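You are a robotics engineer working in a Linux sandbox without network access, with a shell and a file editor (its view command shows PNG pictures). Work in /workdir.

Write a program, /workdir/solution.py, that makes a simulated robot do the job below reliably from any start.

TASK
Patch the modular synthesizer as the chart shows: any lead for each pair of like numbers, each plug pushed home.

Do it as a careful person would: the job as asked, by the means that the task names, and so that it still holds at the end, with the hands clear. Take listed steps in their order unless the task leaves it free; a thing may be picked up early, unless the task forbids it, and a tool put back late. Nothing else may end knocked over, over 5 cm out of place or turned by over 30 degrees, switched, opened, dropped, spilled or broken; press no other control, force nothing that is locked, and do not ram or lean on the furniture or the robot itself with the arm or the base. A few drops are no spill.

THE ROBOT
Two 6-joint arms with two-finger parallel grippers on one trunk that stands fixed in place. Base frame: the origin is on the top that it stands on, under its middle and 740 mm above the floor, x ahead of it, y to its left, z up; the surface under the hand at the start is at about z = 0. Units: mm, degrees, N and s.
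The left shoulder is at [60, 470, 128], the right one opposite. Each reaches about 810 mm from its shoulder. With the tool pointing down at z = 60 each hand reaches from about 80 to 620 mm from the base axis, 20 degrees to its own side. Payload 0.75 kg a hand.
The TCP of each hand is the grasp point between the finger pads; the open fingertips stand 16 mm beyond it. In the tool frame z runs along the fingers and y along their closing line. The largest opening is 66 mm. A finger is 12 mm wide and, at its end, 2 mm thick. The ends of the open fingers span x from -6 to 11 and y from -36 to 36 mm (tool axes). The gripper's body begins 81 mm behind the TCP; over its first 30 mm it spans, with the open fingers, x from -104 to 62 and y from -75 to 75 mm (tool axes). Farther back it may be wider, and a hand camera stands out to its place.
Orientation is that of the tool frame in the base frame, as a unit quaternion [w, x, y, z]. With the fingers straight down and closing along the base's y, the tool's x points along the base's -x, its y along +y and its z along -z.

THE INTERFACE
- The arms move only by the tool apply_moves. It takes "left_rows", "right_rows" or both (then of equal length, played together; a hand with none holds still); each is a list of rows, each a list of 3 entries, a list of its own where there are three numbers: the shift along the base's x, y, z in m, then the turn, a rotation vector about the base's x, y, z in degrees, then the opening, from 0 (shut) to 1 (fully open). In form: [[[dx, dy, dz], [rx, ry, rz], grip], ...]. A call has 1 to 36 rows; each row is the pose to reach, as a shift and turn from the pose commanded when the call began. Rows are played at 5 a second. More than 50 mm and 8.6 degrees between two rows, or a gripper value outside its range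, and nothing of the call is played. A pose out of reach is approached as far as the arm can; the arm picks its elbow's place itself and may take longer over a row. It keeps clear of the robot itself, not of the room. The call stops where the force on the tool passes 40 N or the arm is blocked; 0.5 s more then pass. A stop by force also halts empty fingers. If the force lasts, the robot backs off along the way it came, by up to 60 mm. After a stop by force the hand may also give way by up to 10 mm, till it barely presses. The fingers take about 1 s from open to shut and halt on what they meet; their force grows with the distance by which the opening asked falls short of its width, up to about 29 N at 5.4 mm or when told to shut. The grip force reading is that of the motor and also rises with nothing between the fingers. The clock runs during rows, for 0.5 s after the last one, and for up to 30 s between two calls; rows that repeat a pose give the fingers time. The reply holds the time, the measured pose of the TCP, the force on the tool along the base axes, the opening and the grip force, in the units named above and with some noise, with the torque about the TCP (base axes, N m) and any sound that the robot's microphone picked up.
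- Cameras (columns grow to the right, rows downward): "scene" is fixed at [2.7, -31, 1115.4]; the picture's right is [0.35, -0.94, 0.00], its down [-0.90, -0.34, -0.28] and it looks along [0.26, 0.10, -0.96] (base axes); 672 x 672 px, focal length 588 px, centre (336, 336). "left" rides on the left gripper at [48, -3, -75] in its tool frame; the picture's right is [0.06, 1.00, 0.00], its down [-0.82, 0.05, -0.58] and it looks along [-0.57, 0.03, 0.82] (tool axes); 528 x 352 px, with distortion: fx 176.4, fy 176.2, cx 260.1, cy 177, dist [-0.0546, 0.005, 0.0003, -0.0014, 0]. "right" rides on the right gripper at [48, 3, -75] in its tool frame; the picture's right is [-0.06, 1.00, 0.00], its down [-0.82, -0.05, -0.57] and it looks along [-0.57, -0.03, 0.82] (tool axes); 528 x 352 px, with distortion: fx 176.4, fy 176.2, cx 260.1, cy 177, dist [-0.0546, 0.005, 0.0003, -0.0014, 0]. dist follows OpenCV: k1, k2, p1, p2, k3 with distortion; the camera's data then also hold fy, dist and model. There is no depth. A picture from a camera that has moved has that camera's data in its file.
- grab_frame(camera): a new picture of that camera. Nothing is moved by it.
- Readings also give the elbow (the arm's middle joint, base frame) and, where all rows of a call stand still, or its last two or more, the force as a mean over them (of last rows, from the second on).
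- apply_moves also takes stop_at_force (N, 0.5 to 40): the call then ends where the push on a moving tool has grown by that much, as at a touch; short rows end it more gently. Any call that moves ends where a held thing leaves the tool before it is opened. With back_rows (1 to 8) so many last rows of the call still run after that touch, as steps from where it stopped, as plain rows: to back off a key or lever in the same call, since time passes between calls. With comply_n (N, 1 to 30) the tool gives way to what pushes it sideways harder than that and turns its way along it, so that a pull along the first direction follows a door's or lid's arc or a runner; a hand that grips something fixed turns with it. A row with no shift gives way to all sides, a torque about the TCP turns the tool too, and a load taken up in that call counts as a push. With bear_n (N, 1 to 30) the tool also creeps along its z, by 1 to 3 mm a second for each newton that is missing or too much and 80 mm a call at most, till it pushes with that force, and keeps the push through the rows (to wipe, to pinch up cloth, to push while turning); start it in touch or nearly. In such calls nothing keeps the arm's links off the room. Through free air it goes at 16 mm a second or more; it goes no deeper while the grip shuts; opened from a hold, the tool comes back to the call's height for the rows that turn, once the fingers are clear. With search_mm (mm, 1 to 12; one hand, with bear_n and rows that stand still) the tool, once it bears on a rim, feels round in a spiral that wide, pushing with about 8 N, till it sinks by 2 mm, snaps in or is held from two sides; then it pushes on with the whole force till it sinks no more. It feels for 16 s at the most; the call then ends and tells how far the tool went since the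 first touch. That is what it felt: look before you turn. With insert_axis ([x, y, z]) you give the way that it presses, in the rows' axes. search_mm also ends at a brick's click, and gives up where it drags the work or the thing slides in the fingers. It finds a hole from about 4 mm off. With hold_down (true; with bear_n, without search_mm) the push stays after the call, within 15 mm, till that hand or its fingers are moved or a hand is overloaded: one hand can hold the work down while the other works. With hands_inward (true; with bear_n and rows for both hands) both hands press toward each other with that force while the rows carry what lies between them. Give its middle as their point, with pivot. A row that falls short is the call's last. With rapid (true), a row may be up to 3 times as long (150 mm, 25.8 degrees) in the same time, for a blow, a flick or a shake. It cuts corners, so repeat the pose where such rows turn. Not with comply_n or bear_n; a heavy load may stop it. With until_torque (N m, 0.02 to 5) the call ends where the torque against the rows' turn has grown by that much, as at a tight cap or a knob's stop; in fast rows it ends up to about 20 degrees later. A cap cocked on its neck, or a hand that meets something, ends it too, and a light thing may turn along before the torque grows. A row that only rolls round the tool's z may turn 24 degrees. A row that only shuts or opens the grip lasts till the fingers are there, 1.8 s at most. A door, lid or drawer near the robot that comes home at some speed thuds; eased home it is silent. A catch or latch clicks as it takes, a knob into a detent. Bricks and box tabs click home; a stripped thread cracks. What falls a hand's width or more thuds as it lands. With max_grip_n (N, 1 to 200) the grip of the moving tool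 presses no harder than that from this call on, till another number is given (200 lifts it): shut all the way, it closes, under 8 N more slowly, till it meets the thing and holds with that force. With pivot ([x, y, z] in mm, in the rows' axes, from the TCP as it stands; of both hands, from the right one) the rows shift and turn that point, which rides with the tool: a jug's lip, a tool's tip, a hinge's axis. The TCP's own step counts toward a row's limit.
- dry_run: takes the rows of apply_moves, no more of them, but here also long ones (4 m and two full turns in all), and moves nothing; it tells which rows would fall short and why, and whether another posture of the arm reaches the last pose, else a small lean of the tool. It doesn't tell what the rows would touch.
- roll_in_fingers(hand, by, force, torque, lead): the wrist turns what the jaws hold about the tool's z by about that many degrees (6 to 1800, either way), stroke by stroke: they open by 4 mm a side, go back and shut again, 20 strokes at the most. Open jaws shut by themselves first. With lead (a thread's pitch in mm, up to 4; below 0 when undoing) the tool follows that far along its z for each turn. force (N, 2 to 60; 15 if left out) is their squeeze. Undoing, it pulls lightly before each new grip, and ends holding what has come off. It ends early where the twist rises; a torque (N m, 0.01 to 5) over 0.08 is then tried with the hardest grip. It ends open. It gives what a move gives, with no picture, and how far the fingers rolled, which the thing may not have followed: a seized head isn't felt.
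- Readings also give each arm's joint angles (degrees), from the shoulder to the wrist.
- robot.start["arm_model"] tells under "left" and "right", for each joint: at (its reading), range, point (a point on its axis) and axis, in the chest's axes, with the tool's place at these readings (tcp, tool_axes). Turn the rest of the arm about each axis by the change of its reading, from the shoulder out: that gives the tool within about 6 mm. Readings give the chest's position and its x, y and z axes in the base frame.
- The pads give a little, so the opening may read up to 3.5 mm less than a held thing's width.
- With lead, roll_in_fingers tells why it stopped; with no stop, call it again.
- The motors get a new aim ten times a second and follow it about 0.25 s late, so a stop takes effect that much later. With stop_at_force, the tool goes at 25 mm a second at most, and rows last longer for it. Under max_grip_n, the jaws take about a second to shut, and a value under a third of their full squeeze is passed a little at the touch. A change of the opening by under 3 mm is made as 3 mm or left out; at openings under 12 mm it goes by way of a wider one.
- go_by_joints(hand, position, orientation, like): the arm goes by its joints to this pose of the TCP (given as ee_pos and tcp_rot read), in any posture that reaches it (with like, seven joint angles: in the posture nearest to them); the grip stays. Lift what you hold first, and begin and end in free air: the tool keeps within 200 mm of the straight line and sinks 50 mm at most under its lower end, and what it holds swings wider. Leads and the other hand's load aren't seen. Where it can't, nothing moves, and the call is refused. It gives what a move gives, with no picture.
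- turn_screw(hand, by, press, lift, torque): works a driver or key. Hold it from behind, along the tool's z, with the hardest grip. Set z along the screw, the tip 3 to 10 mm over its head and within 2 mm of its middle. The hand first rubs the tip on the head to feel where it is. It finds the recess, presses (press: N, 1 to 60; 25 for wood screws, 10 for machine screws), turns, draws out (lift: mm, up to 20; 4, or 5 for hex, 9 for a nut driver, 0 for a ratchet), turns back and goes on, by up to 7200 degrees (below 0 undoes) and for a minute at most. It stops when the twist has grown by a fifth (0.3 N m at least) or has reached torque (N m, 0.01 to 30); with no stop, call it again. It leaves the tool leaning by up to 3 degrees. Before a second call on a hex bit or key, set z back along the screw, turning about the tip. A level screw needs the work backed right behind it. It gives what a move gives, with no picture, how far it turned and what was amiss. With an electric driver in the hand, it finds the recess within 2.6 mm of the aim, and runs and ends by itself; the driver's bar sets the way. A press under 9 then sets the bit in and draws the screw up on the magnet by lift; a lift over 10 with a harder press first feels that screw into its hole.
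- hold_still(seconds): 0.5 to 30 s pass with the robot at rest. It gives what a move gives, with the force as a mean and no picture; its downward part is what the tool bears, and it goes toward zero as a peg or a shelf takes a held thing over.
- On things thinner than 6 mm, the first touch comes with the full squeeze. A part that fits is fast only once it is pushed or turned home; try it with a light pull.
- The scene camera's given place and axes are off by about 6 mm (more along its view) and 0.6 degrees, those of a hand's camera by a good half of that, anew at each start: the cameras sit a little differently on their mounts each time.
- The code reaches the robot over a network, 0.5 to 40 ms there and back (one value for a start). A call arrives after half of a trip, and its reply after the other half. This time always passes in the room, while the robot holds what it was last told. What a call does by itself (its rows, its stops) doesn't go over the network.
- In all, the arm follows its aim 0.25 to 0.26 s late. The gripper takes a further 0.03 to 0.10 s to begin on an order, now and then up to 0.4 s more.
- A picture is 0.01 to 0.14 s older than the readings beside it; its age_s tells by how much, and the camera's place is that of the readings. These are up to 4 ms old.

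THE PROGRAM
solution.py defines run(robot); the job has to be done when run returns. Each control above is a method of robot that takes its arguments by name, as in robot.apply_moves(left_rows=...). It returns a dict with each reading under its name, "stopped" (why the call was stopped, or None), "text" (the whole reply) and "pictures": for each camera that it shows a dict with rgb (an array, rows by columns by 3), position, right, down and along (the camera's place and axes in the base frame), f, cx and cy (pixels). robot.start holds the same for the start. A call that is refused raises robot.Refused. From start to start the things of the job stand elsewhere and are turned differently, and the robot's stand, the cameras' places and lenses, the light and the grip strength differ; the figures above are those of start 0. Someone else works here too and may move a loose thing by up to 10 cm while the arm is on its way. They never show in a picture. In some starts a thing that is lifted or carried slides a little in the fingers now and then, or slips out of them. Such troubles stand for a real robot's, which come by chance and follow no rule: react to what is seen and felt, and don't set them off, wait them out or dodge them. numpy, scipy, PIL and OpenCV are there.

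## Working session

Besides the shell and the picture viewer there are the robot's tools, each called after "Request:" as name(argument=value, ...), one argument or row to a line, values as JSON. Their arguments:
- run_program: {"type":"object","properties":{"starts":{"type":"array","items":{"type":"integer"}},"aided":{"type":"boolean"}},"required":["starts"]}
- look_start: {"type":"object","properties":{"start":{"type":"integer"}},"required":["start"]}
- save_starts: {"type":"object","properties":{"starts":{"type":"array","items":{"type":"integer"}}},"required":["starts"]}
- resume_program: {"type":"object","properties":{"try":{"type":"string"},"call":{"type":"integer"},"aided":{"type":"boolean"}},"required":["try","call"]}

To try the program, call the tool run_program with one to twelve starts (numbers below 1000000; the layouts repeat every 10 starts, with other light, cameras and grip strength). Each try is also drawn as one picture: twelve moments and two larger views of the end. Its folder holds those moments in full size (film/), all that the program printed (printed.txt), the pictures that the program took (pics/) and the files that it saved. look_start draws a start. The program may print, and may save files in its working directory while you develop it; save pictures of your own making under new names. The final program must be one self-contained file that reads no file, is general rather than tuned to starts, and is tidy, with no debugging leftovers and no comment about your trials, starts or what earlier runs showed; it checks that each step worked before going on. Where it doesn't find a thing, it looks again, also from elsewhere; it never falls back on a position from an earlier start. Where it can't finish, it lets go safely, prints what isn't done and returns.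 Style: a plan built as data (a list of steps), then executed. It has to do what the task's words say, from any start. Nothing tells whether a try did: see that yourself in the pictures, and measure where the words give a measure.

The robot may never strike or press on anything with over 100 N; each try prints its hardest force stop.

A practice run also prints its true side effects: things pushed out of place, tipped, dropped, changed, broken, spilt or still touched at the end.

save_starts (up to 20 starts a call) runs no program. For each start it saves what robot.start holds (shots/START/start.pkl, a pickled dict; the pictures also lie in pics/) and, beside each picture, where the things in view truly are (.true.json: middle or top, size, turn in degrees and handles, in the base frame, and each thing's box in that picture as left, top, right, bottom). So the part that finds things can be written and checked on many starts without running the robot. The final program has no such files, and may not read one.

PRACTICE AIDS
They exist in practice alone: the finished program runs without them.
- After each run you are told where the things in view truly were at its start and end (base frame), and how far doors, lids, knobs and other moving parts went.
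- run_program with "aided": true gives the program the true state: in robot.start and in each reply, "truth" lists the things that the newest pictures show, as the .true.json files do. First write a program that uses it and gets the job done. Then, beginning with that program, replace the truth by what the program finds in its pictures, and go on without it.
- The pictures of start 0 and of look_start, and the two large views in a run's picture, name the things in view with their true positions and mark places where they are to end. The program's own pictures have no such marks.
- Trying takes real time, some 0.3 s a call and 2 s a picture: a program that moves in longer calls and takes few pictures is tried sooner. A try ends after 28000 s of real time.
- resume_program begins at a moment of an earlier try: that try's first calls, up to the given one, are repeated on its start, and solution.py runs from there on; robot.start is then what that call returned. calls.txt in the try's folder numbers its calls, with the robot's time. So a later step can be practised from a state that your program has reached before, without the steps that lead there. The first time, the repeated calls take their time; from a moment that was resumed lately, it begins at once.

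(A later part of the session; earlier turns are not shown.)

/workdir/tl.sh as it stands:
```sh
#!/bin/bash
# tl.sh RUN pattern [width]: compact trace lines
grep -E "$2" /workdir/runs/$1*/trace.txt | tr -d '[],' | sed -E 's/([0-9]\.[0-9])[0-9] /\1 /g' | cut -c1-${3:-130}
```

```bash
cd /workdir && ./tl.sh 037_start36 '^(hangs|hold|patch|jack|peck|push|seated|settle)' 120 | head -48 | cut -c1-110; echo; ./tl.sh 037_start35 '^(hangs|hold|patch|jack|peck|push|seated|SETB)' 100 | sed -n '15,42p'
```

```text
hangs -7.0 -4.9 -2.3 -1.0 1.4 0.9 0.0 0.4 T red 4 -1 -3 z141 tilt 2/2
settle 1.1 -0.0 1.0
hold 0.6 -3.4 -0.1 4.8 -0.5 -0.1 -0.1 52.6 -0.0 8.9 T red 3 -2 -3 z200 tilt 9/3
hold 0.7 1.9 0.4 0.0 -0.4 0.4 -0.1 52.4 0.0 9.2 T red 3 -2 -3 z200 tilt 2/3
patch 3 4 -1.9 -6.9 19.06
hold 0.6 -2.9 -0.1 5.0 0.5 0.0 0.1 52.6 0.0 8.9 T red 2 -3 -1 z78 tilt 6/1
jack -0.3 0.2 0.0
peck 0.0 0.0 0.6 0.4 -1.5 -1.6 5.4 6.1
peck 2.0 0.0 2.8 -1.1 -1.2 0.1 3.2 6.4
peck -0.5 0.0 0.1 1.1 -1.4 -0.5 1.7 7.8
peck 2.0 0.0 3.3 0.5 -1.8 -0.9 2.3 7.2
peck 1.0 -0.5 2.1 -0.7 -2.1 -0.5 3.0 7.6
peck -0.5 -0.5 -0.8 -0.2 -2.1 -1.4 2.9 6.1
peck 2.0 0.5 2.6 0.7 -2.3 -1.8 3.3 7.5
peck 5.0 0.0 5.2 -0.1 -1.9 -2.6 3.6 7.2
peck 0.5 -1.0 -0.0 -1.4 -2.5 -2.6 3.0 6.1
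peck 4.5 -0.5 5.9 0.2 -2.2 -2.8 2.2 7.6
hold 0.5 -3.3 -0.1 4.8 -0.4 0.0 -0.1 52.6 0.0 9.4 T red 2 -3 -2 z76 tilt 19/1
peck 0.0 0.0 0.9 0.4 -2.6 -2.1 3.6 7.2
peck 3.0 0.0 4.8 0.0 -2.6 -1.4 4.8 7.6
peck 2.5 0.0 2.8 0.1 -2.7 -1.4 3.6 6.1
peck 1.5 -0.5 2.6 0.3 -3.4 -0.6 3.0 7.0
push 10 2.8 0.2 -2.2 -0.6 1.6 -3.5 11.2 None T red 2 -4 0 z62 tilt 34/0
push 19 6.7 0.6 -7.6 -1.0 6.5 -6.6 14.4 None T red 2 -3 1 z58 tilt 48/0
push 24 6.3 4.6 -19.0 -0.0 -1.5 0.1 17.1 None T red 4 -3 2 z48 tilt 79/2
seated 3 False 0.0 -0.0 -0.3 14.3 T red 15 5 -10 z46 tilt 90/5
settle -0.0 -1.0 1.15
settle 0.3 0.1 -0.18
push 10 -4.3 4.5 -7.3 0.4 0.0 -0.5 1.3 None T red 19 -1 -1 z46 tilt 90/1
push 19 -10.8 16.0 -28.0 1.6 0.8 -0.5 1.8 None 
hold 0.6 3.1 0.4 0.4 1.1 0.0 0.3 52.3 0.0 9.2 T red 5 -3 -2 z79 tilt 1/0
jack -0.2 -0.0 0.0
peck 0.0 0.0 -1.4 0.2 -6.0 -1.3 -5.6 2.6
push 10 0.1 0.1 -7.2 -0.8 1.7 4.8 8.8 snap T red 5 -3 -2 z53 tilt 1/1
seated 4 True 0.7 -0.0 0.1 12.8 T red 4 -3 -1 z53 tilt 1/1
hangs -4.8 4.6 -3.5 0.7 -1.7 1.3 0.3 0.1 T pur 3 -3 -2 z141 tilt 2/2
settle 1.4 -0.4 1.33
hold 0.5 -5.1 0.3 3.5 -0.1 0.3 -0.0 52.2 0.0 9.4 
hold 0.6 1.1 -0.0 0.2 0.0 -0.1 0.0 51.9 -0.0 9.2 
patch 6 5 -1.9 3.0 -22.94
hold 0.7 -5.1 0.2 3.5 -0.0 -0.0 -0.0 52.2 0.0 9.4 
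jack 0.0 0.0 0.0
peck 0.0 0.0 0.6 1.0 -0.3 -1.3 -5.8 8.3
peck -0.5 0.0 -0.7 -0.2 -0.2 -2.0 -5.4 6.8
peck 1.0 -0.5 2.4 -0.5 -4.2 -0.1 3.0 3.5
push 10 -1.0 0.3 -9.3 -0.8 3.2 8.3 7.7 snap 
seated 6 True 0.7 0.0 -0.3 12.7 
hold 0.6 1.6 -0.2 0.4 0.4 -0.1 0.1 51.9 -0.0 9.2 T pur 3 -3 -1 z78 tilt 1/0

push 10 -0.3 0.2 -5.1 -0.9 0.7 4.7 10.1 None T red -3 -1 -2 z60 tilt 1/1
push 19 -0.2 0.2 -9.6 -0.3 -0.2 2.2 19.8 snap T red -3 -1 -1 z56 tilt 1/0
seated 4 True 0.8 0.1 -0.3 12.2 T red -3 0 -1 z56 tilt 1/1
hangs 12.5 18.0 -18.8 0.7 -1.6 4.3 1.4 0.1 T pur -5 -2 -4 z127 tilt 2/2
hangs 11.6 17.0 -20.7 -1.2 -1.4 0.6 0.3 0.3 T pur -4 -2 -2 z127 tilt 2/2
hold 0.4 -9.5 0.1 3.3 -1.7 0.2 -0.6 90.3 0.0 9.0 T pur -3 0 -3 z208 tilt 41/40
hold 0.6 0.0 0.1 -0.5 -0.2 0.1 -0.0 52.2 -0.0 8.7 T pur -3 -2 -2 z205 tilt 2/3
SETBACK check_holds 1 a plug sits badly in the fingers
hangs -1.9 5.2 5.6 -13.0 22.1 0.0 0.0 0.0 T pur -2 1 -1 z154 tilt 24/27
hold 0.6 0.6 0.3 -0.3 0.6 0.2 0.1 52.2 -0.0 8.7 T pur -4 -3 -1 z203 tilt 2/2
hold 0.5 -3.0 0.2 -1.3 -1.4 0.2 -0.4 51.6 0.0 9.0 T pur -2 0 -2 z206 tilt 1/2
patch 6 5 11.1 16.1 -9.83
hold 0.5 -2.1 0.3 -1.0 0.9 0.0 0.3 51.6 0.0 9.0 T pur -1 0 -1 z81 tilt 3/0
jack 0.3 -0.1 0.0
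peck 0.0 0.0 0.3 0.2 -0.3 -3.0 -5.9 8.5
peck -1.5 0.0 -2.2 -0.1 -1.3 -2.6 -4.4 6.7
peck 2.0 0.0 2.2 0.2 -0.5 -2.2 -3.7 7.1
peck -0.5 -0.5 0.4 -0.6 -0.4 -1.6 -2.6 6.7
peck -1.0 0.0 -0.0 -0.1 -0.4 -1.2 -3.6 7.4
peck -1.5 0.5 -2.1 0.2 -1.1 -2.8 -4.6 6.6
peck 3.0 -0.5 2.9 -0.7 -0.5 -3.5 -3.5 7.1
peck -0.5 1.5 0.5 1.8 -0.5 -0.8 -1.8 8.1
peck -1.0 -1.0 -1.3 -1.7 -0.4 -1.1 -2.3 6.6
peck -1.0 1.0 -1.1 0.9 -0.8 -3.3 -5.1 8.6
hold 0.5 -1.7 0.3 -0.9 0.3 -0.0 0.1 51.6 0.0 9.0 T pur -1 0 -1 z82 tilt 2/0
jack 1.3 0.4 0.0
peck 0.0 0.0 0.9 0.9 -0.7 -2.0 -5.2 7.2
peck -0.5 0.0 -0.1 -0.8 -0.8 -2.5 -2.8 6.3
```

```bash
cd /workdir && ls . src dev && wc -l src/* && cat mk.sh res.sh tl.sh mock.sh dev/p12.py src/05_dev.py
```

```text
.:
dev
mk.sh
mock.sh
pics
res.sh
runs
shots
solution.py
src
src_ctx4
start0
tl.sh
tr.sh
v

dev:
_lay0.pkl
_lay1.pkl
_lay2.pkl
_lay3.pkl
_lay4.pkl
_lay5.pkl
_lay6.pkl
_lay7.pkl
_lay8.pkl
_lay9.pkl
_res.py
cal0.py
dv.py
fits.pkl
geo.py
kin.py
kin0.py
last.py
lay.py
lib0.py
mkres.py
mock.py
mont.py
p1.py
p10.py
p11.py
p12.py
p13.py
p14.py
p15.py
p16.py
p17.py
p18.py
p19.py
p2.py
p3.py
p4.py
p5.py
p6.py
p7.py
p8.py
p9.py
res0.py
t1.py
t2.py
t20.py
t21.py
t22.py
t3.py
t30.py
t31.py
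t32.py
t33.py
t34.py
t35.py
t36.py
t37.py
t4.py
t40.py
t41.py
t42.py
t43.py
t5.py
t6.py
t7.py

src:
05_dev.py
10_geometry.py
20_arm.py
30_panel.py
40_chart.py
50_plugs.py
60_room.py
70_job.py
   84 src/05_dev.py
  178 src/10_geometry.py
  325 src/20_arm.py
  142 src/30_panel.py
   73 src/40_chart.py
  162 src/50_plugs.py
   34 src/60_room.py
  534 src/70_job.py
 1532 total
#!/bin/bash
# mk.sh dev-main...
cd /workdir && cat src/05_dev.py src/[1-7]*.py "$@" > solution.py && python3 -c "import runpy; runpy.run_path('solution.py')"
#!/bin/bash
# res.sh RUN CALL main.py : build a solution that resumes from a snapshot
cd /workdir && python3 - "$1" "$2" > dev/_res.py <<'P'
import pickle,sys,glob,numpy as np
run=glob.glob(f'runs/{sys.argv[1]}*')[0]
N=pickle.load(open(run+'/log.pkl','rb'))['notes']
print('_START =',N['start'][0])
print('_SNAP =',[s for s in N['snap'] if s[0]==int(sys.argv[2])][-1])
print("note('start',_START)")
P
./mk.sh dev/_res.py $3
#!/bin/bash
# tl.sh RUN pattern [width]: compact trace lines
grep -E "$2" /workdir/runs/$1*/trace.txt | tr -d '[],' | sed -E 's/([0-9]\.[0-9])[0-9] /\1 /g' | cut -c1-${3:-130}
#!/bin/bash
cd /workdir; (python3 dev/mock.py $1 $2 0 1 2 3 4 2>&1 | tail -${3:-14}) & (python3 dev/mock.py $1 $2 5 6 7 8 9 2>&1 | tail -${3:-14}); wait

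def run(robot):
    _T['patience']=4
    try:
        if '_SNAP' in globals():
            job=restore(robot); n=4
            if _SNAP[1]=='half': n=4+6*[i for i,p in enumerate(job.pairs) if not job.seated.issuperset(p)][0]+5
        else:
            note_start(robot); job=Job(robot); n=0
        execute(job,make_plan(),n)
    except (Setback,robot.Refused) as e: trace('END',e); print(e)
    finally: dump()
import pickle, time, sys
_T = {'log': [], 'pics': [], 'notes': {}, 't0': time.time()}
def _fmt(a):
    import numpy as np
    if hasattr(a, 'side') and hasattr(a, 'reply'):
        return f"{a.side} t={a.reply['time']:.1f} at {np.round(a.station(),1).tolist()} F {a.force.tolist()} w {a.width}"
    if isinstance(a, np.ndarray): return str(np.round(a, 2).tolist())
    if isinstance(a, (float, np.floating)): return f'{a:.2f}'
    return str(a)
def trace(*a):
    line = ' '.join(_fmt(x) for x in a)
    if a[0] == 'play':
        _T['calls'] = _T.get('calls', 0) + (a[1].reply is not _T.get('reply'))
        _T['reply'] = a[1].reply
        extra = [l for l in a[1].reply['text'].split('\n') if not l.startswith(('left_', 'right_', 'chest', 'time', 'stops so far')) and 'joints allow' not in l]
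        line = f"  #{_T['calls']} " + line + (' !! ' + ' | '.join(extra) if extra else '')
    _T['log'].append(line)
def keep(picture, arm):
    import copy
    _T['calls'] = _T.get('calls', 0) + 1
    picture.n = len(_T['pics'])
    _T['pics'].append(dict(rgb=picture.rgb, lens=picture.lens, dist=picture.dist, p=picture.frame.p, axes=picture.frame.axes, q=picture.q, side=picture.side,
        width=picture.width, raw=(picture.raw.p, picture.raw.axes), tool=(arm.pose.p, arm.pose.axes), who=sys._getframe(2).f_code.co_name, call=_T['calls'], truth=_T.get('truth')))
    _T['log'].append(f"  #{_T['calls']} pic {picture.n} {picture.side} {_T['pics'][-1]['who']}")
def note(k, v):
    _T['notes'].setdefault(k, []).append(v)
def dump():
    import cv2
    open('trace.txt', 'w').write('\n'.join(_T['log']) + '\n')
    pics = [dict(p, rgb=cv2.imencode('.png', p['rgb'])[1]) for p in _T['pics']]
    pickle.dump(dict(pics=pics, notes=_T['notes']), open('log.pkl', 'wb'))
def _pack(x):
    import numpy as np
    n = type(x).__name__
    if n == 'Arm': return ('@arm', x.side)
    if n in ('Frame', 'Plug'): return ('@' + n, _pack(x.__dict__))
    if isinstance(x, np.ndarray): return ('@arr', x.tolist(), str(x.dtype))
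    if isinstance(x, dict): return ('@dict', [(_pack(k), _pack(v)) for k, v in x.items()])
    if isinstance(x, (list, tuple, set)): return ('@' + n, [_pack(v) for v in x])
    return x.item() if isinstance(x, np.generic) else x
def _unpack(x, job):
    import numpy as np
    if not isinstance(x, tuple): return x
    k = x[0][1:]
    if k == 'arm': return job.arms[x[1]]
    if k in ('Frame', 'Plug'):
        o = globals()[k].__new__(globals()[k]); o.__dict__.update(_unpack(x[1], job)); return o
    if k == 'arr': return np.array(x[1], x[2])
    if k == 'dict': return {_unpack(a, job): _unpack(b, job) for a, b in x[1]}
    return {'list': list, 'tuple': tuple, 'set': set}[k](_unpack(v, job) for v in x[1])
def snap(job, label):
    d = {k: v for k, v in job.__dict__.items() if k not in ('robot', 'arms', 'sightings') and not callable(v)}
    arms = {s: (a.model.errors, a.command, a.opening) for s, a in job.arms.items()}
    note('snap', (_T.get('calls', 0), label, _pack((d, arms))))
    trace('SNAP', _T.get('calls', 0), label)
def restore(robot):
    robot.start = {**robot.start, **_START}
    job = Job(robot)
    d, arms = _unpack(_SNAP[2], job)
    job.__dict__.update(d)
    for s, (e, c, o) in arms.items():
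        job.arms[s].model.errors, job.arms[s].command, job.arms[s].opening = e, c, o
    _T['calls'] = _SNAP[0]
    return job
def note_start(robot):
    import numpy as np
    def plain(x):
        return {k: plain(v) for k, v in x.items()} if isinstance(x, dict) else np.asarray(x).tolist()
    st = robot.start
    note('start', {'arm_model': plain(st['arm_model']), 'pictures': {s: plain(dict(st['pictures'][s], rgb=[[[0, 0, 0]]])) for s in ('left', 'right')}})
def watch(job, n=3):
    if not _T.get('watch'): return
    out = []
    for i in range(n):
        r = job.robot.hold_still(seconds=0.85); _T['calls'] += 1
        out.append([t['centre'] for t in r['truth'] if 'plug' in t['name'] and t['centre'][2] > 90])
    trace('watch', out)
def scene(job):
    job.robot.grab_frame(camera='scene'); _T['calls'] += 1
def truly(plug, arm=None):
    import numpy as np
    truth = arm.reply.get('truth') if arm else _T.get('truth')
    near = [t for t in truth or [] if 'plug' in t['name'] and np.linalg.norm(t['centre'] - plug.at(2)) < 20]
    return 'T ' + ' '.join(f"{t['name'][:3]} {np.round(t['centre'] - plug.at(2)).astype(int).tolist()} z{t['centre'][2]:.0f} tilt {t.get('tilt')}/{np.degrees(np.arccos(-plug.axis[2])):.0f}" for t in near) if near else ''
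```

```bash
cd /workdir && cat src/10_geometry.py src/20_arm.py
```

```text
import collections
import copy
import functools
import itertools
import time

import cv2
import numpy as np
from scipy import ndimage as ndi
from scipy.optimize import least_squares
from scipy.spatial.transform import Rotation

SIDES = {'left': 1, 'right': -1}
UP = np.array([0.0, 0.0, 1.0])


class Setback(Exception):
    """A step did not work."""


# ---------------------------------------------------------------- geometry

def unit(v):
    v = np.asarray(v, float)
    return v / np.maximum(np.linalg.norm(v, axis=-1, keepdims=True), 1e-9)


def norm(v):
    return np.linalg.norm(v, axis=-1)


def wrap(degrees):
    return (degrees + 180) % 360 - 180


def bearing(v):
    return np.degrees(np.arctan2(v[..., 1], v[..., 0]))


def level(degrees):
    """The level unit vector with that bearing."""
    return spin(2, degrees)[..., 0]


def spin(axis, degrees):
    """Rotation matrices about axis 0, 1 or 2."""
    a = np.radians(degrees)
    i, j = (axis + 1) % 3, (axis + 2) % 3
    m = np.zeros(np.shape(a) + (3, 3))
    m[..., axis, axis] = 1
    m[..., i, i] = m[..., j, j] = np.cos(a)
    m[..., j, i] = np.sin(a)
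    m[..., i, j] = -m[..., j, i]
    return m


def turn(vector):
    return Rotation.from_rotvec(vector, degrees=True).as_matrix()


def turn_vector(matrix):
    return Rotation.from_matrix(matrix).as_rotvec(degrees=True)


def attitude(heading, tilt, bank=0.0):
    """Tool axes: the fingers lean by tilt from straight down toward the heading; the camera is on the other side."""
    return spin(2, heading) @ spin(0, bank) @ spin(1, 180 - np.asarray(tilt))


def angles_of(axes):
    """Heading, tilt and bank of tool axes."""
    heading, bank, pitch = Rotation.from_matrix(axes).as_euler('ZXY', degrees=True)
    return np.array([heading, wrap(180 - pitch), bank])


def grid(xs, ys, z=0.0):
    x, y = np.meshgrid(xs, ys, indexing='ij')
    return np.dstack([x, y, np.full(x.shape, z)])


def peak(score):
    """Place (between the samples) and height of a map's maximum; None if that lies on the border."""
    i, j = np.unravel_index(score.argmax(), score.shape)
    if not (0 < i < score.shape[0] - 1 and 0 < j < score.shape[1] - 1):
        return None
    shift = [0.5 * (a - c) / min(a - 2 * b + c, -1e-9) for a, b, c in (score[i - 1:i + 2, j], score[i, j - 1:j + 2])]
    return np.array([i, j]) + shift, score[i, j]


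def tone_of(rgb):
    """A colour as lightness and two hues, such that light and shade count for little."""
    return np.log(np.asarray(rgb, np.float32) + 18) @ np.float32([[0.2, 0.7, 0.4], [0.2, -0.7, 0.4], [0.2, 0, -0.8]])


class Frame:
    """A place with axes; or a stack of them."""

    def __init__(self, p, axes):
        self.p, self.axes = np.array(p, float), np.array(axes, float)

    def out(self, points):
        return np.asarray(points, float) @ self.axes.T + self.p

    def into(self, points):
        return (np.asarray(points, float) - self.p) @ self.axes

    def __matmul__(self, other):
        return Frame(self.p + self.axes @ other.p, self.axes @ other.axes)

    def inverse(self):
        return Frame(-self.p @ self.axes, self.axes.T)

    def shifted(self, by):
        return Frame(self.p + by, self.axes)


def pose_at(station):
    """The tool's pose at a station: x, y, z, heading, tilt and bank."""
    station = np.asarray(station, float)
    return Frame(station[..., :3], attitude(*station[..., 3:].T))


def station_for(place, point, heading, tilt, bank=0.0):
    """The station that puts a point of the tool at a place."""
    return np.r_[place - attitude(heading, tilt, bank) @ point, heading, tilt, bank]


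class Picture:
    """A picture with its lens and the place of its camera."""

    def __init__(self, data):
        self.rgb = np.asarray(data['rgb'])
        u, _, vt = np.linalg.svd(np.array([data['right'], data['down'], data['along']], float).T)
        self.frame = Frame(data['position'], u @ vt)
        self.lens = np.array([[data['f'], 0, data['cx']], [0, data.get('fy', data['f']), data['cy']], [0, 0, 1.0]])
        self.dist = np.array(data.get('dist', np.zeros(5)), float)

    def placed(self, frame):
        other = copy.copy(self)
        other.frame = frame
        return other

    def image_of(self, local):
        """Pixels of points given in the camera's own axes."""
        z = np.maximum(local[..., 2], 1e-3)
        x, y = local[..., 0] / z, local[..., 1] / z
        k1, k2, p1, p2, k3 = self.dist
        r = x * x + y * y
        g = 1 + r * (k1 + r * (k2 + r * k3))
        u = x * g + 2 * p1 * x * y + p2 * (r + 2 * x * x)
        v = y * g + p1 * (r + 2 * y * y) + 2 * p2 * x * y
        return np.stack([u * self.lens[0, 0] + self.lens[0, 2], v * self.lens[1, 1] + self.lens[1, 2]], -1)

    def pixel(self, points):
        return self.image_of(self.frame.into(points))

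    def shows(self, points, margin=1):
        uv = self.pixel(points)
        return ((uv > margin) & (uv < np.array(self.rgb.shape[1::-1]) - 1 - margin)).all(-1)

    def ray(self, uv):
        uv = np.asarray(uv, float)
        flat = cv2.undistortPointsIter(uv.reshape(-1, 1, 2), self.lens, self.dist, None, None, (3, 40, 1e-6))[:, 0]
        return unit(np.c_[flat, np.ones(len(flat))] @ self.frame.axes.T).reshape(uv.shape[:-1] + (3,))

    def on_level(self, uv, z):
        d = self.ray(uv)
        return self.frame.p + d * ((z - self.frame.p[2]) / d[..., 2:3])

    def sample(self, points, image=None, how=cv2.INTER_LINEAR):
        """What the picture, or an image of its size, shows at a two-dimensional array of points."""
        uv = np.clip(self.pixel(points), -1e4, 1e4).astype(np.float32)
        return cv2.remap(self.rgb if image is None else image, uv[..., 0], uv[..., 1], how)

    def tones(self):
        """The picture in tones."""
        return tone_of(cv2.GaussianBlur(self.rgb.astype(np.float32), (0, 0), 0.6))


# ---------------------------------------------------------------- the arms

FULL_OPENING = 66.0
FRICTION = np.array([0.19, 0.58, 0.43, 0.10, 0.10, 0.25])    # degrees by which each joint trails its command
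SAG = np.array([0.0, 0.14, 0.15, 0.45, 0.2, 0.0])            # degrees that each motor gives for each N m
FLEX = np.array([0.0, 0.02, -0.05, -0.17, -0.14, 0.0])       # the same between motor and link
GIVE = np.array([0.64, 0.28, 0.26, 0.98, 0.5, 1.0])          # degrees of command that raise 1 N m against a stop
MASSES = (0.8, 0.85, 0.85)                                   # upper arm, forearm and hand, kg
ROOM = 85.0                                                  # how far an upper arm may lean out toward the walls
STILL = 0.05                                                 # a joint that turns less counts as standing
SHOULDER, WRIST = 1, [3, 4]
ERROR_SIZES = np.array([3, 1, 1, 5, 4, 4] + [4] * 3 + [0.5] * 3 + [2, 2, 1] + [0.3, 0.3, 0.1], float)


class Model:
    """An arm's kinematics, as its motors tell them and as they truly are.

    errors holds what is found by looking: six joint offsets, and shift and turn of the camera and of the base.
    """

    def __init__(self, start, side):
        model = start['arm_model'][side]
        points = np.array(model['point'], float)
        self.shoulder = points[1] + np.round(start['chest position'])
        self.sign = float(np.sign(model['axis'][0][2]))
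        upper = spin(2, -self.sign * model['at'][0]) @ (points[3] - points[1])
        self.upper = norm(upper)
        self.crank = np.degrees(np.arctan2(upper[0], upper[2])) - model['at'][1]
        self.fore = norm(points[5] - points[3])
        self.hand = norm(model['tcp'] - points[5])
        self.limits = np.delete(np.array(model['range'], float), 2, axis=0).T + [[4], [-4]]
        self.limits[0, [2, 4]] = self.crank + 18, 9.0    # neither elbow nor wrist quite straight
        self.errors = np.zeros(len(ERROR_SIZES))
        self.mount = self.forward(np.delete(model['at'], 2)).inverse() @ Picture(start['pictures'][side]).frame

    def links(self, q):
        """Axes after each joint, and the places of elbow, wrist and TCP."""
        axes, now = [], np.eye(3)
        for j, (axis, sign) in enumerate(zip((2, 1, 1, 2, 1, 2), (self.sign, 1, 1, self.sign, 1, self.sign))):
            now = now @ spin(axis, sign * q[..., j])
            axes.append(now)
        elbow = self.shoulder + axes[1] @ spin(1, self.crank)[:, 2] * self.upper
        wrist = elbow + axes[2][..., 2] * self.fore
        return axes, elbow, wrist, wrist + now[..., 2] * self.hand

    def forward(self, q):
        axes, _, _, tcp = self.links(q)
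        return Frame(tcp, axes[-1])

    def load(self, q):
        """The torque of the arm's weight on each joint."""
        axes, elbow, wrist, tcp = self.links(q)
        centres = (0.3 * self.shoulder + 0.7 * elbow, 0.45 * elbow + 0.55 * wrist, 0.48 * wrist + 0.52 * tcp)
        joints = ((1, 0, self.shoulder, axes[1][..., 1]), (2, 1, elbow, axes[2][..., 1]),
                  (3, 2, wrist, self.sign * axes[3][..., 2]), (4, 2, wrist, axes[4][..., 1]))
        torque = np.zeros(q.shape)
        for j, first, at, axis in joints:
            lever = sum(m * (c - at) for m, c in zip(MASSES[first:], centres[first:])) * 9.81e-3
            torque[..., j] = lever[..., 0] * axis[..., 1] - lever[..., 1] * axis[..., 0]
        return torque

    def inverse(self, pose):
        """Joint angles for a pose; not numbers where it is too far."""
        w = pose.p - pose.axes[..., 2] * self.hand - self.shoulder
        d = np.where(norm(w) < self.upper + self.fore, np.maximum(norm(w), 30), np.nan)
        bend = np.degrees(np.arccos((d * d - self.upper ** 2 - self.fore ** 2) / (2 * self.upper * self.fore)))
        lift = np.degrees(np.arctan2(norm(w[..., :2]), w[..., 2])
                          - np.arccos((d * d + self.upper ** 2 - self.fore ** 2) / (2 * d * self.upper)))
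        m = np.swapaxes(spin(2, bearing(w)) @ spin(1, lift + bend), -1, -2) @ pose.axes
        return np.stack([self.sign * bearing(w), lift - self.crank, bend + self.crank, self.sign * bearing(m[..., 2]),
                         np.degrees(np.arccos(np.clip(m[..., 2, 2], -1, 1))),
                         self.sign * np.degrees(np.arctan2(m[..., 2, 1], -m[..., 2, 0]))], -1)

    def base(self):
        axes, foot = turn(self.errors[15:18]), self.shoulder * [1, 1, 0]
        return Frame(foot + self.errors[12:15] - axes @ foot, axes)

    def true_pose(self, q):
        pose, base = self.forward(q + self.errors[:6] + FLEX * self.load(q)), self.base()
        return Frame(base.out(pose.p), base.axes @ pose.axes)

    def joints_for(self, pose):
        """The readings at which the tool truly has that pose."""
        base = self.base()
        q = self.inverse(Frame(base.into(pose.p), base.axes.T @ pose.axes)) - self.errors[:6]
        return q - FLEX * self.load(q)

    def camera(self):
        """The camera in the tool's frame."""
        return Frame(self.mount.p + self.errors[6:9], turn(self.errors[9:12]) @ self.mount.axes)

    def margins(self, q):
        """How far joint angles are within their limits, and the upper arm within the room that it has."""
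        lean = self.links(q)[0][1][..., 1, 2:] * self.upper * np.sign(self.shoulder[1])
        return np.concatenate([q - self.limits[0], self.limits[1] - q, (ROOM - lean) / 5], -1)

    def admits(self, pose):
        return bool((self.margins(self.joints_for(pose)) > 0).all())

    def allows(self, q):
        """Whether a path of joint angles stays within the limits, or at least gets no further beyond them."""
        margins = self.margins(q)
        return bool((margins > np.fmin(margins[0] - 1, 0)).all())

    def levers(self, q, point):
        """The torque on each joint for each newton along x, y and z at a point of the tool."""
        poses = self.forward(q + np.vstack([np.zeros(6), 0.01 * np.eye(6)]))
        places = poses.p + poses.axes @ point
        return (places[1:] - places[0]) / np.radians(0.01) / 1000


class Arm:
    """Moves one arm to true poses, making up for the sag and the friction of its joints."""

    def __init__(self, robot, side):
        self.robot, self.side, self.sense = robot, side, SIDES[side]
        self.model = Model(robot.start, side)
        self.read(robot.start)
        self.command = self.resting(self.q)
        self.opening = self.width

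    def read(self, reply):
        """Take in a reply; the finely read TCP sharpens the coarsely read joint angles."""
        self.reply = reply
        q = np.delete(np.array(reply[self.side + '_joint angles'], float), 2)
        places = self.model.forward(q + np.vstack([np.zeros(6), 0.01 * np.eye(6)])).p
        slope = (places[1:] - places[0]) / 0.01
        self.q = q + slope @ np.linalg.solve(slope.T @ slope + np.eye(3), reply[self.side + '_ee_pos'] - places[0])
        self.width = float(reply[self.side + '_grip_width'])
        self.force = np.array(reply.get(self.side + '_mean force', reply[self.side + '_force']), float)

    @property
    def pose(self):
        return self.model.true_pose(self.q)

    def rows(self, commands):
        now, then = self.model.forward(self.command), self.model.forward(np.array(commands))
        grip = float(np.clip(self.opening / FULL_OPENING, 0, 1))
        turns = turn_vector(then.axes @ now.axes.T)
        return {self.side + '_rows': [[((p - now.p) / 1000).tolist(), w.tolist(), grip] for p, w in zip(then.p, turns)]}

    def played(self, reply, lag):
        """Take in the reply to a move. A joint that has moved freely trails its command by the lag that was meant."""
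        before = self.q
        self.read(reply)
        rest = self.resting(self.q)
        trace('play', self, self.command - rest)    #DEV
        if reply['stopped']:
            self.command = rest
        elif lag is not None:
            standing = np.abs(self.q - before) < STILL
            self.command = rest + np.where(standing, np.clip(self.command - rest, -FRICTION, FRICTION), lag)

    def play(self, commands, lag=None):
        perform({self: commands}, {self: lag})

    def strides(self, commands):
        """How long each step between commands is, in rows."""
        poses = self.model.forward(commands)
        turns = turn_vector(poses.axes[1:] @ np.swapaxes(poses.axes[:-1], 1, 2))
        return np.maximum(norm(np.diff(poses.p, axis=0)) / 49, norm(turns) / 8.4)

    def resting(self, q):
        """The command under which the joints would stand at q if they had no friction."""
        return q - SAG * self.model.load(q)

    def lags(self, path):
        """How far the command has to lead, for each step of a path of joint angles."""
        lags = [np.clip(self.command - self.resting(self.q), -FRICTION, FRICTION)]
        for step in np.diff(path, axis=0):
            lags.append(lags[-1] + (FRICTION * np.sign(step) - lags[-1]) * np.minimum(np.abs(step) / STILL, 1))
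        return np.array(lags[1:])

    def route(self, stations, counts=None):
        """Joint angles, row by row, through stations (x, y, z, heading, tilt, bank); None if the arm can't.

        The hand goes straight where it can; elsewhere the joints turn evenly.
        """
        counts = row_counts(stations) if counts is None else counts
        path = self.model.joints_for(pose_at(stations[:1]))
        for a, b, n in zip(stations, stations[1:], counts):
            straight = self.model.joints_for(pose_at(np.linspace(a, b, n + 1)))
            for leg in (straight, np.linspace(straight[0], straight[-1], n + 1)):
                if (self.model.allows(np.vstack([path[:1], leg])) and np.abs(np.diff(leg, axis=0)).max() < 25
                        and self.model.true_pose(leg).p[:, 2].min() > min(a[2], b[2]) - 15):
                    path = np.vstack([path, leg[1:]])
                    break
            else:
                return None
        return path

    def station(self, pose=None):
        """A pose as a station. Headings are counted within half a turn of the way that the arm points."""
        pose = self.pose if pose is None else pose
        angles = angles_of(pose.axes)
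        outward = bearing(pose.p - pose.axes[:, 2] * self.model.hand - self.model.shoulder)
        return np.r_[pose.p, outward + wrap(angles[0] - outward), angles[1:]]

    def reaches(self, *stations):
        return self.route([self.station(), *stations]) is not None

    def may(self, *stations):
        """Whether the robot, which keeps clear of itself, would go all the way."""
        q = self.route([self.station(), *stations])
        reply = self.robot.dry_run(**self.rows(q[::-(len(q) // 12 + 1)][::-1]))
        _T['calls'] += 1    #DEV
        return 'fall short' not in reply['text']

    def go(self, *stations, **manner):
        travel({self: stations}, **manner)

    def settle(self, station, within):
        """Go gently to a station, and again if the hand comes to rest too far off it."""
        for _ in range(4):
            self.go(station, pace=0.5, rest=2)
            trace('settle', self.pose.p - station[:3])    #DEV
            if norm(self.pose.p - station[:3]) < within:
                break

    def nudge(self, step):
        """Turn some joints a little; the others are left where their friction holds them best."""
        lag = FRICTION * np.sign(step)
        before = self.q    #DEV
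        self.play([self.resting(self.q + step) + lag] * 2, lag)
        note('nudge', (self.side, before, step, self.q - before))    #DEV

    def slopes(self, point):
        """How far a point of the tool truly moves for each degree of each joint."""
        poses = self.model.true_pose(self.q + np.vstack([np.zeros(6), 0.01 * np.eye(6)]))
        places = poses.p + poses.axes @ point
        return (places[1:] - places[0]) / 0.01

    def landing(self, point, height):
        """Where a point of the tool comes to that height if the shoulder alone lowers it."""
        here, way = self.pose.out(point), self.slopes(point)[SHOULDER]
        return here + way * (height - here[2]) / way[2]

    def lower(self, point, by):
        self.nudge(np.eye(6)[SHOULDER] * -by / self.slopes(point)[SHOULDER, 2])

    def feel_down(self, point, lowest, force):
        """Lower a point of the tool bit by bit, till it is that low or bears with that force."""
        for _ in range(9):
            if self.pose.out(point)[2] < lowest or self.force[2] > force:
                break
            self.lower(point, 1.8)

    def take_aim(self, point, target, clearance, within):
        """Turn the wrist till a point of the tool, when lowered, will land on the target."""
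        for _ in range(7):
            miss = self.landing(point, target[2]) - target
            trace('aim', miss[:2], self.pose.out(point)[2] - target[2])    #DEV
            if norm(miss) < within:
                break
            slopes, step = self.slopes(point), np.zeros(6)
            shifts = (slopes[WRIST] - np.outer(slopes[WRIST, 2] / slopes[SHOULDER, 2], slopes[SHOULDER]))[:, :2]
            step[WRIST] = -np.linalg.solve(shifts @ shifts.T + 0.1 * np.eye(2), shifts @ miss[:2])
            short = target[2] + clearance - (self.pose.out(point) + step @ slopes)[2]
            step[SHOULDER] = (short + 1.5) / slopes[SHOULDER, 2] if short > 0 else 0
            self.nudge(step)

    def press(self, pose, force, point, rows=4):
        """Held up at about that pose, bear on what holds the tool with a force through one of its points."""
        q = self.model.joints_for(pose)
        self.play([self.resting(q) + GIVE * (self.model.levers(q, point) @ force)] * rows)

    def grip(self, opening):
        """Ease the joints and move the fingers."""
        self.opening = opening
        self.play([self.resting(self.q)] * 2)

    def look(self):
        """A new picture from this hand, placed where the camera truly is."""
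        reply = self.robot.grab_frame(camera=self.side)
        _T['truth'] = reply.get('truth')    #DEV
        picture = Picture(reply['pictures'][self.side])
        picture.q, picture.side, picture.width, picture.tool = self.q, self.side, self.width, self.pose
        picture.raw = picture.frame    #DEV
        picture.frame = self.pose @ self.model.camera()
        keep(picture, self)    #DEV
        return picture


def row_counts(stations, pace=1.0):
    """How many rows each leg between stations takes."""
    legs = np.diff(np.array(stations, float), axis=0)
    return np.ceil(np.maximum(norm(legs[:, :3]) / 36, norm(legs[:, 3:]) / 6.5) / pace + 1e-6).astype(int)


def perform(commands, lags):
    """Play equally many joint commands for each arm, in as many rows and calls as that takes."""
    paths = {arm: np.vstack([arm.command, own]) for arm, own in commands.items()}
    splits = np.max([arm.strides(path) for arm, path in paths.items()], axis=0).astype(int) + 1
    paths = {arm: np.vstack([np.linspace(a, b, n + 1)[1:] for a, b, n in zip(path, path[1:], splits)])
             for arm, path in paths.items()}
    for part in np.array_split(np.arange(splits.sum()), (splits.sum() + 35) // 36):
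        rows = {name: value for arm, path in paths.items() for name, value in arm.rows(path[part]).items()}
        reply = next(iter(paths)).robot.apply_moves(**rows)
        for arm, path in paths.items():
            arm.command = path[part[-1]]
        if reply['stopped']:
            break
    for arm in paths:
        arm.played(reply, lags[arm])
    return reply


def travel(ways, pace=1.0, rest=0):
    """Move arms through free air together, each through its own stations."""
    ways = {arm: [arm.station(), *stations] for arm, stations in ways.items()}
    counts = np.max([row_counts(stations, pace) for stations in ways.values()], axis=0)
    commands, lags = {}, {}
    for arm, stations in ways.items():
        q = arm.route(stations, counts)
        if q is None:
            trace('no route', arm.side, np.array(stations))    #DEV
            raise Setback(f'the {arm.side} arm does not reach')
        q = np.pad(q, ((0, rest), (0, 0)), 'edge')
        lead = arm.lags(q)
        commands[arm], lags[arm] = arm.resting(q[1:]) + lead, lead[-1]
    reply = perform(commands, lags)
    if reply['stopped'] or any(norm(stations[-1][:3] - arm.pose.p) > 30 for arm, stations in ways.items()):
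        raise Setback('an arm was held up')
```

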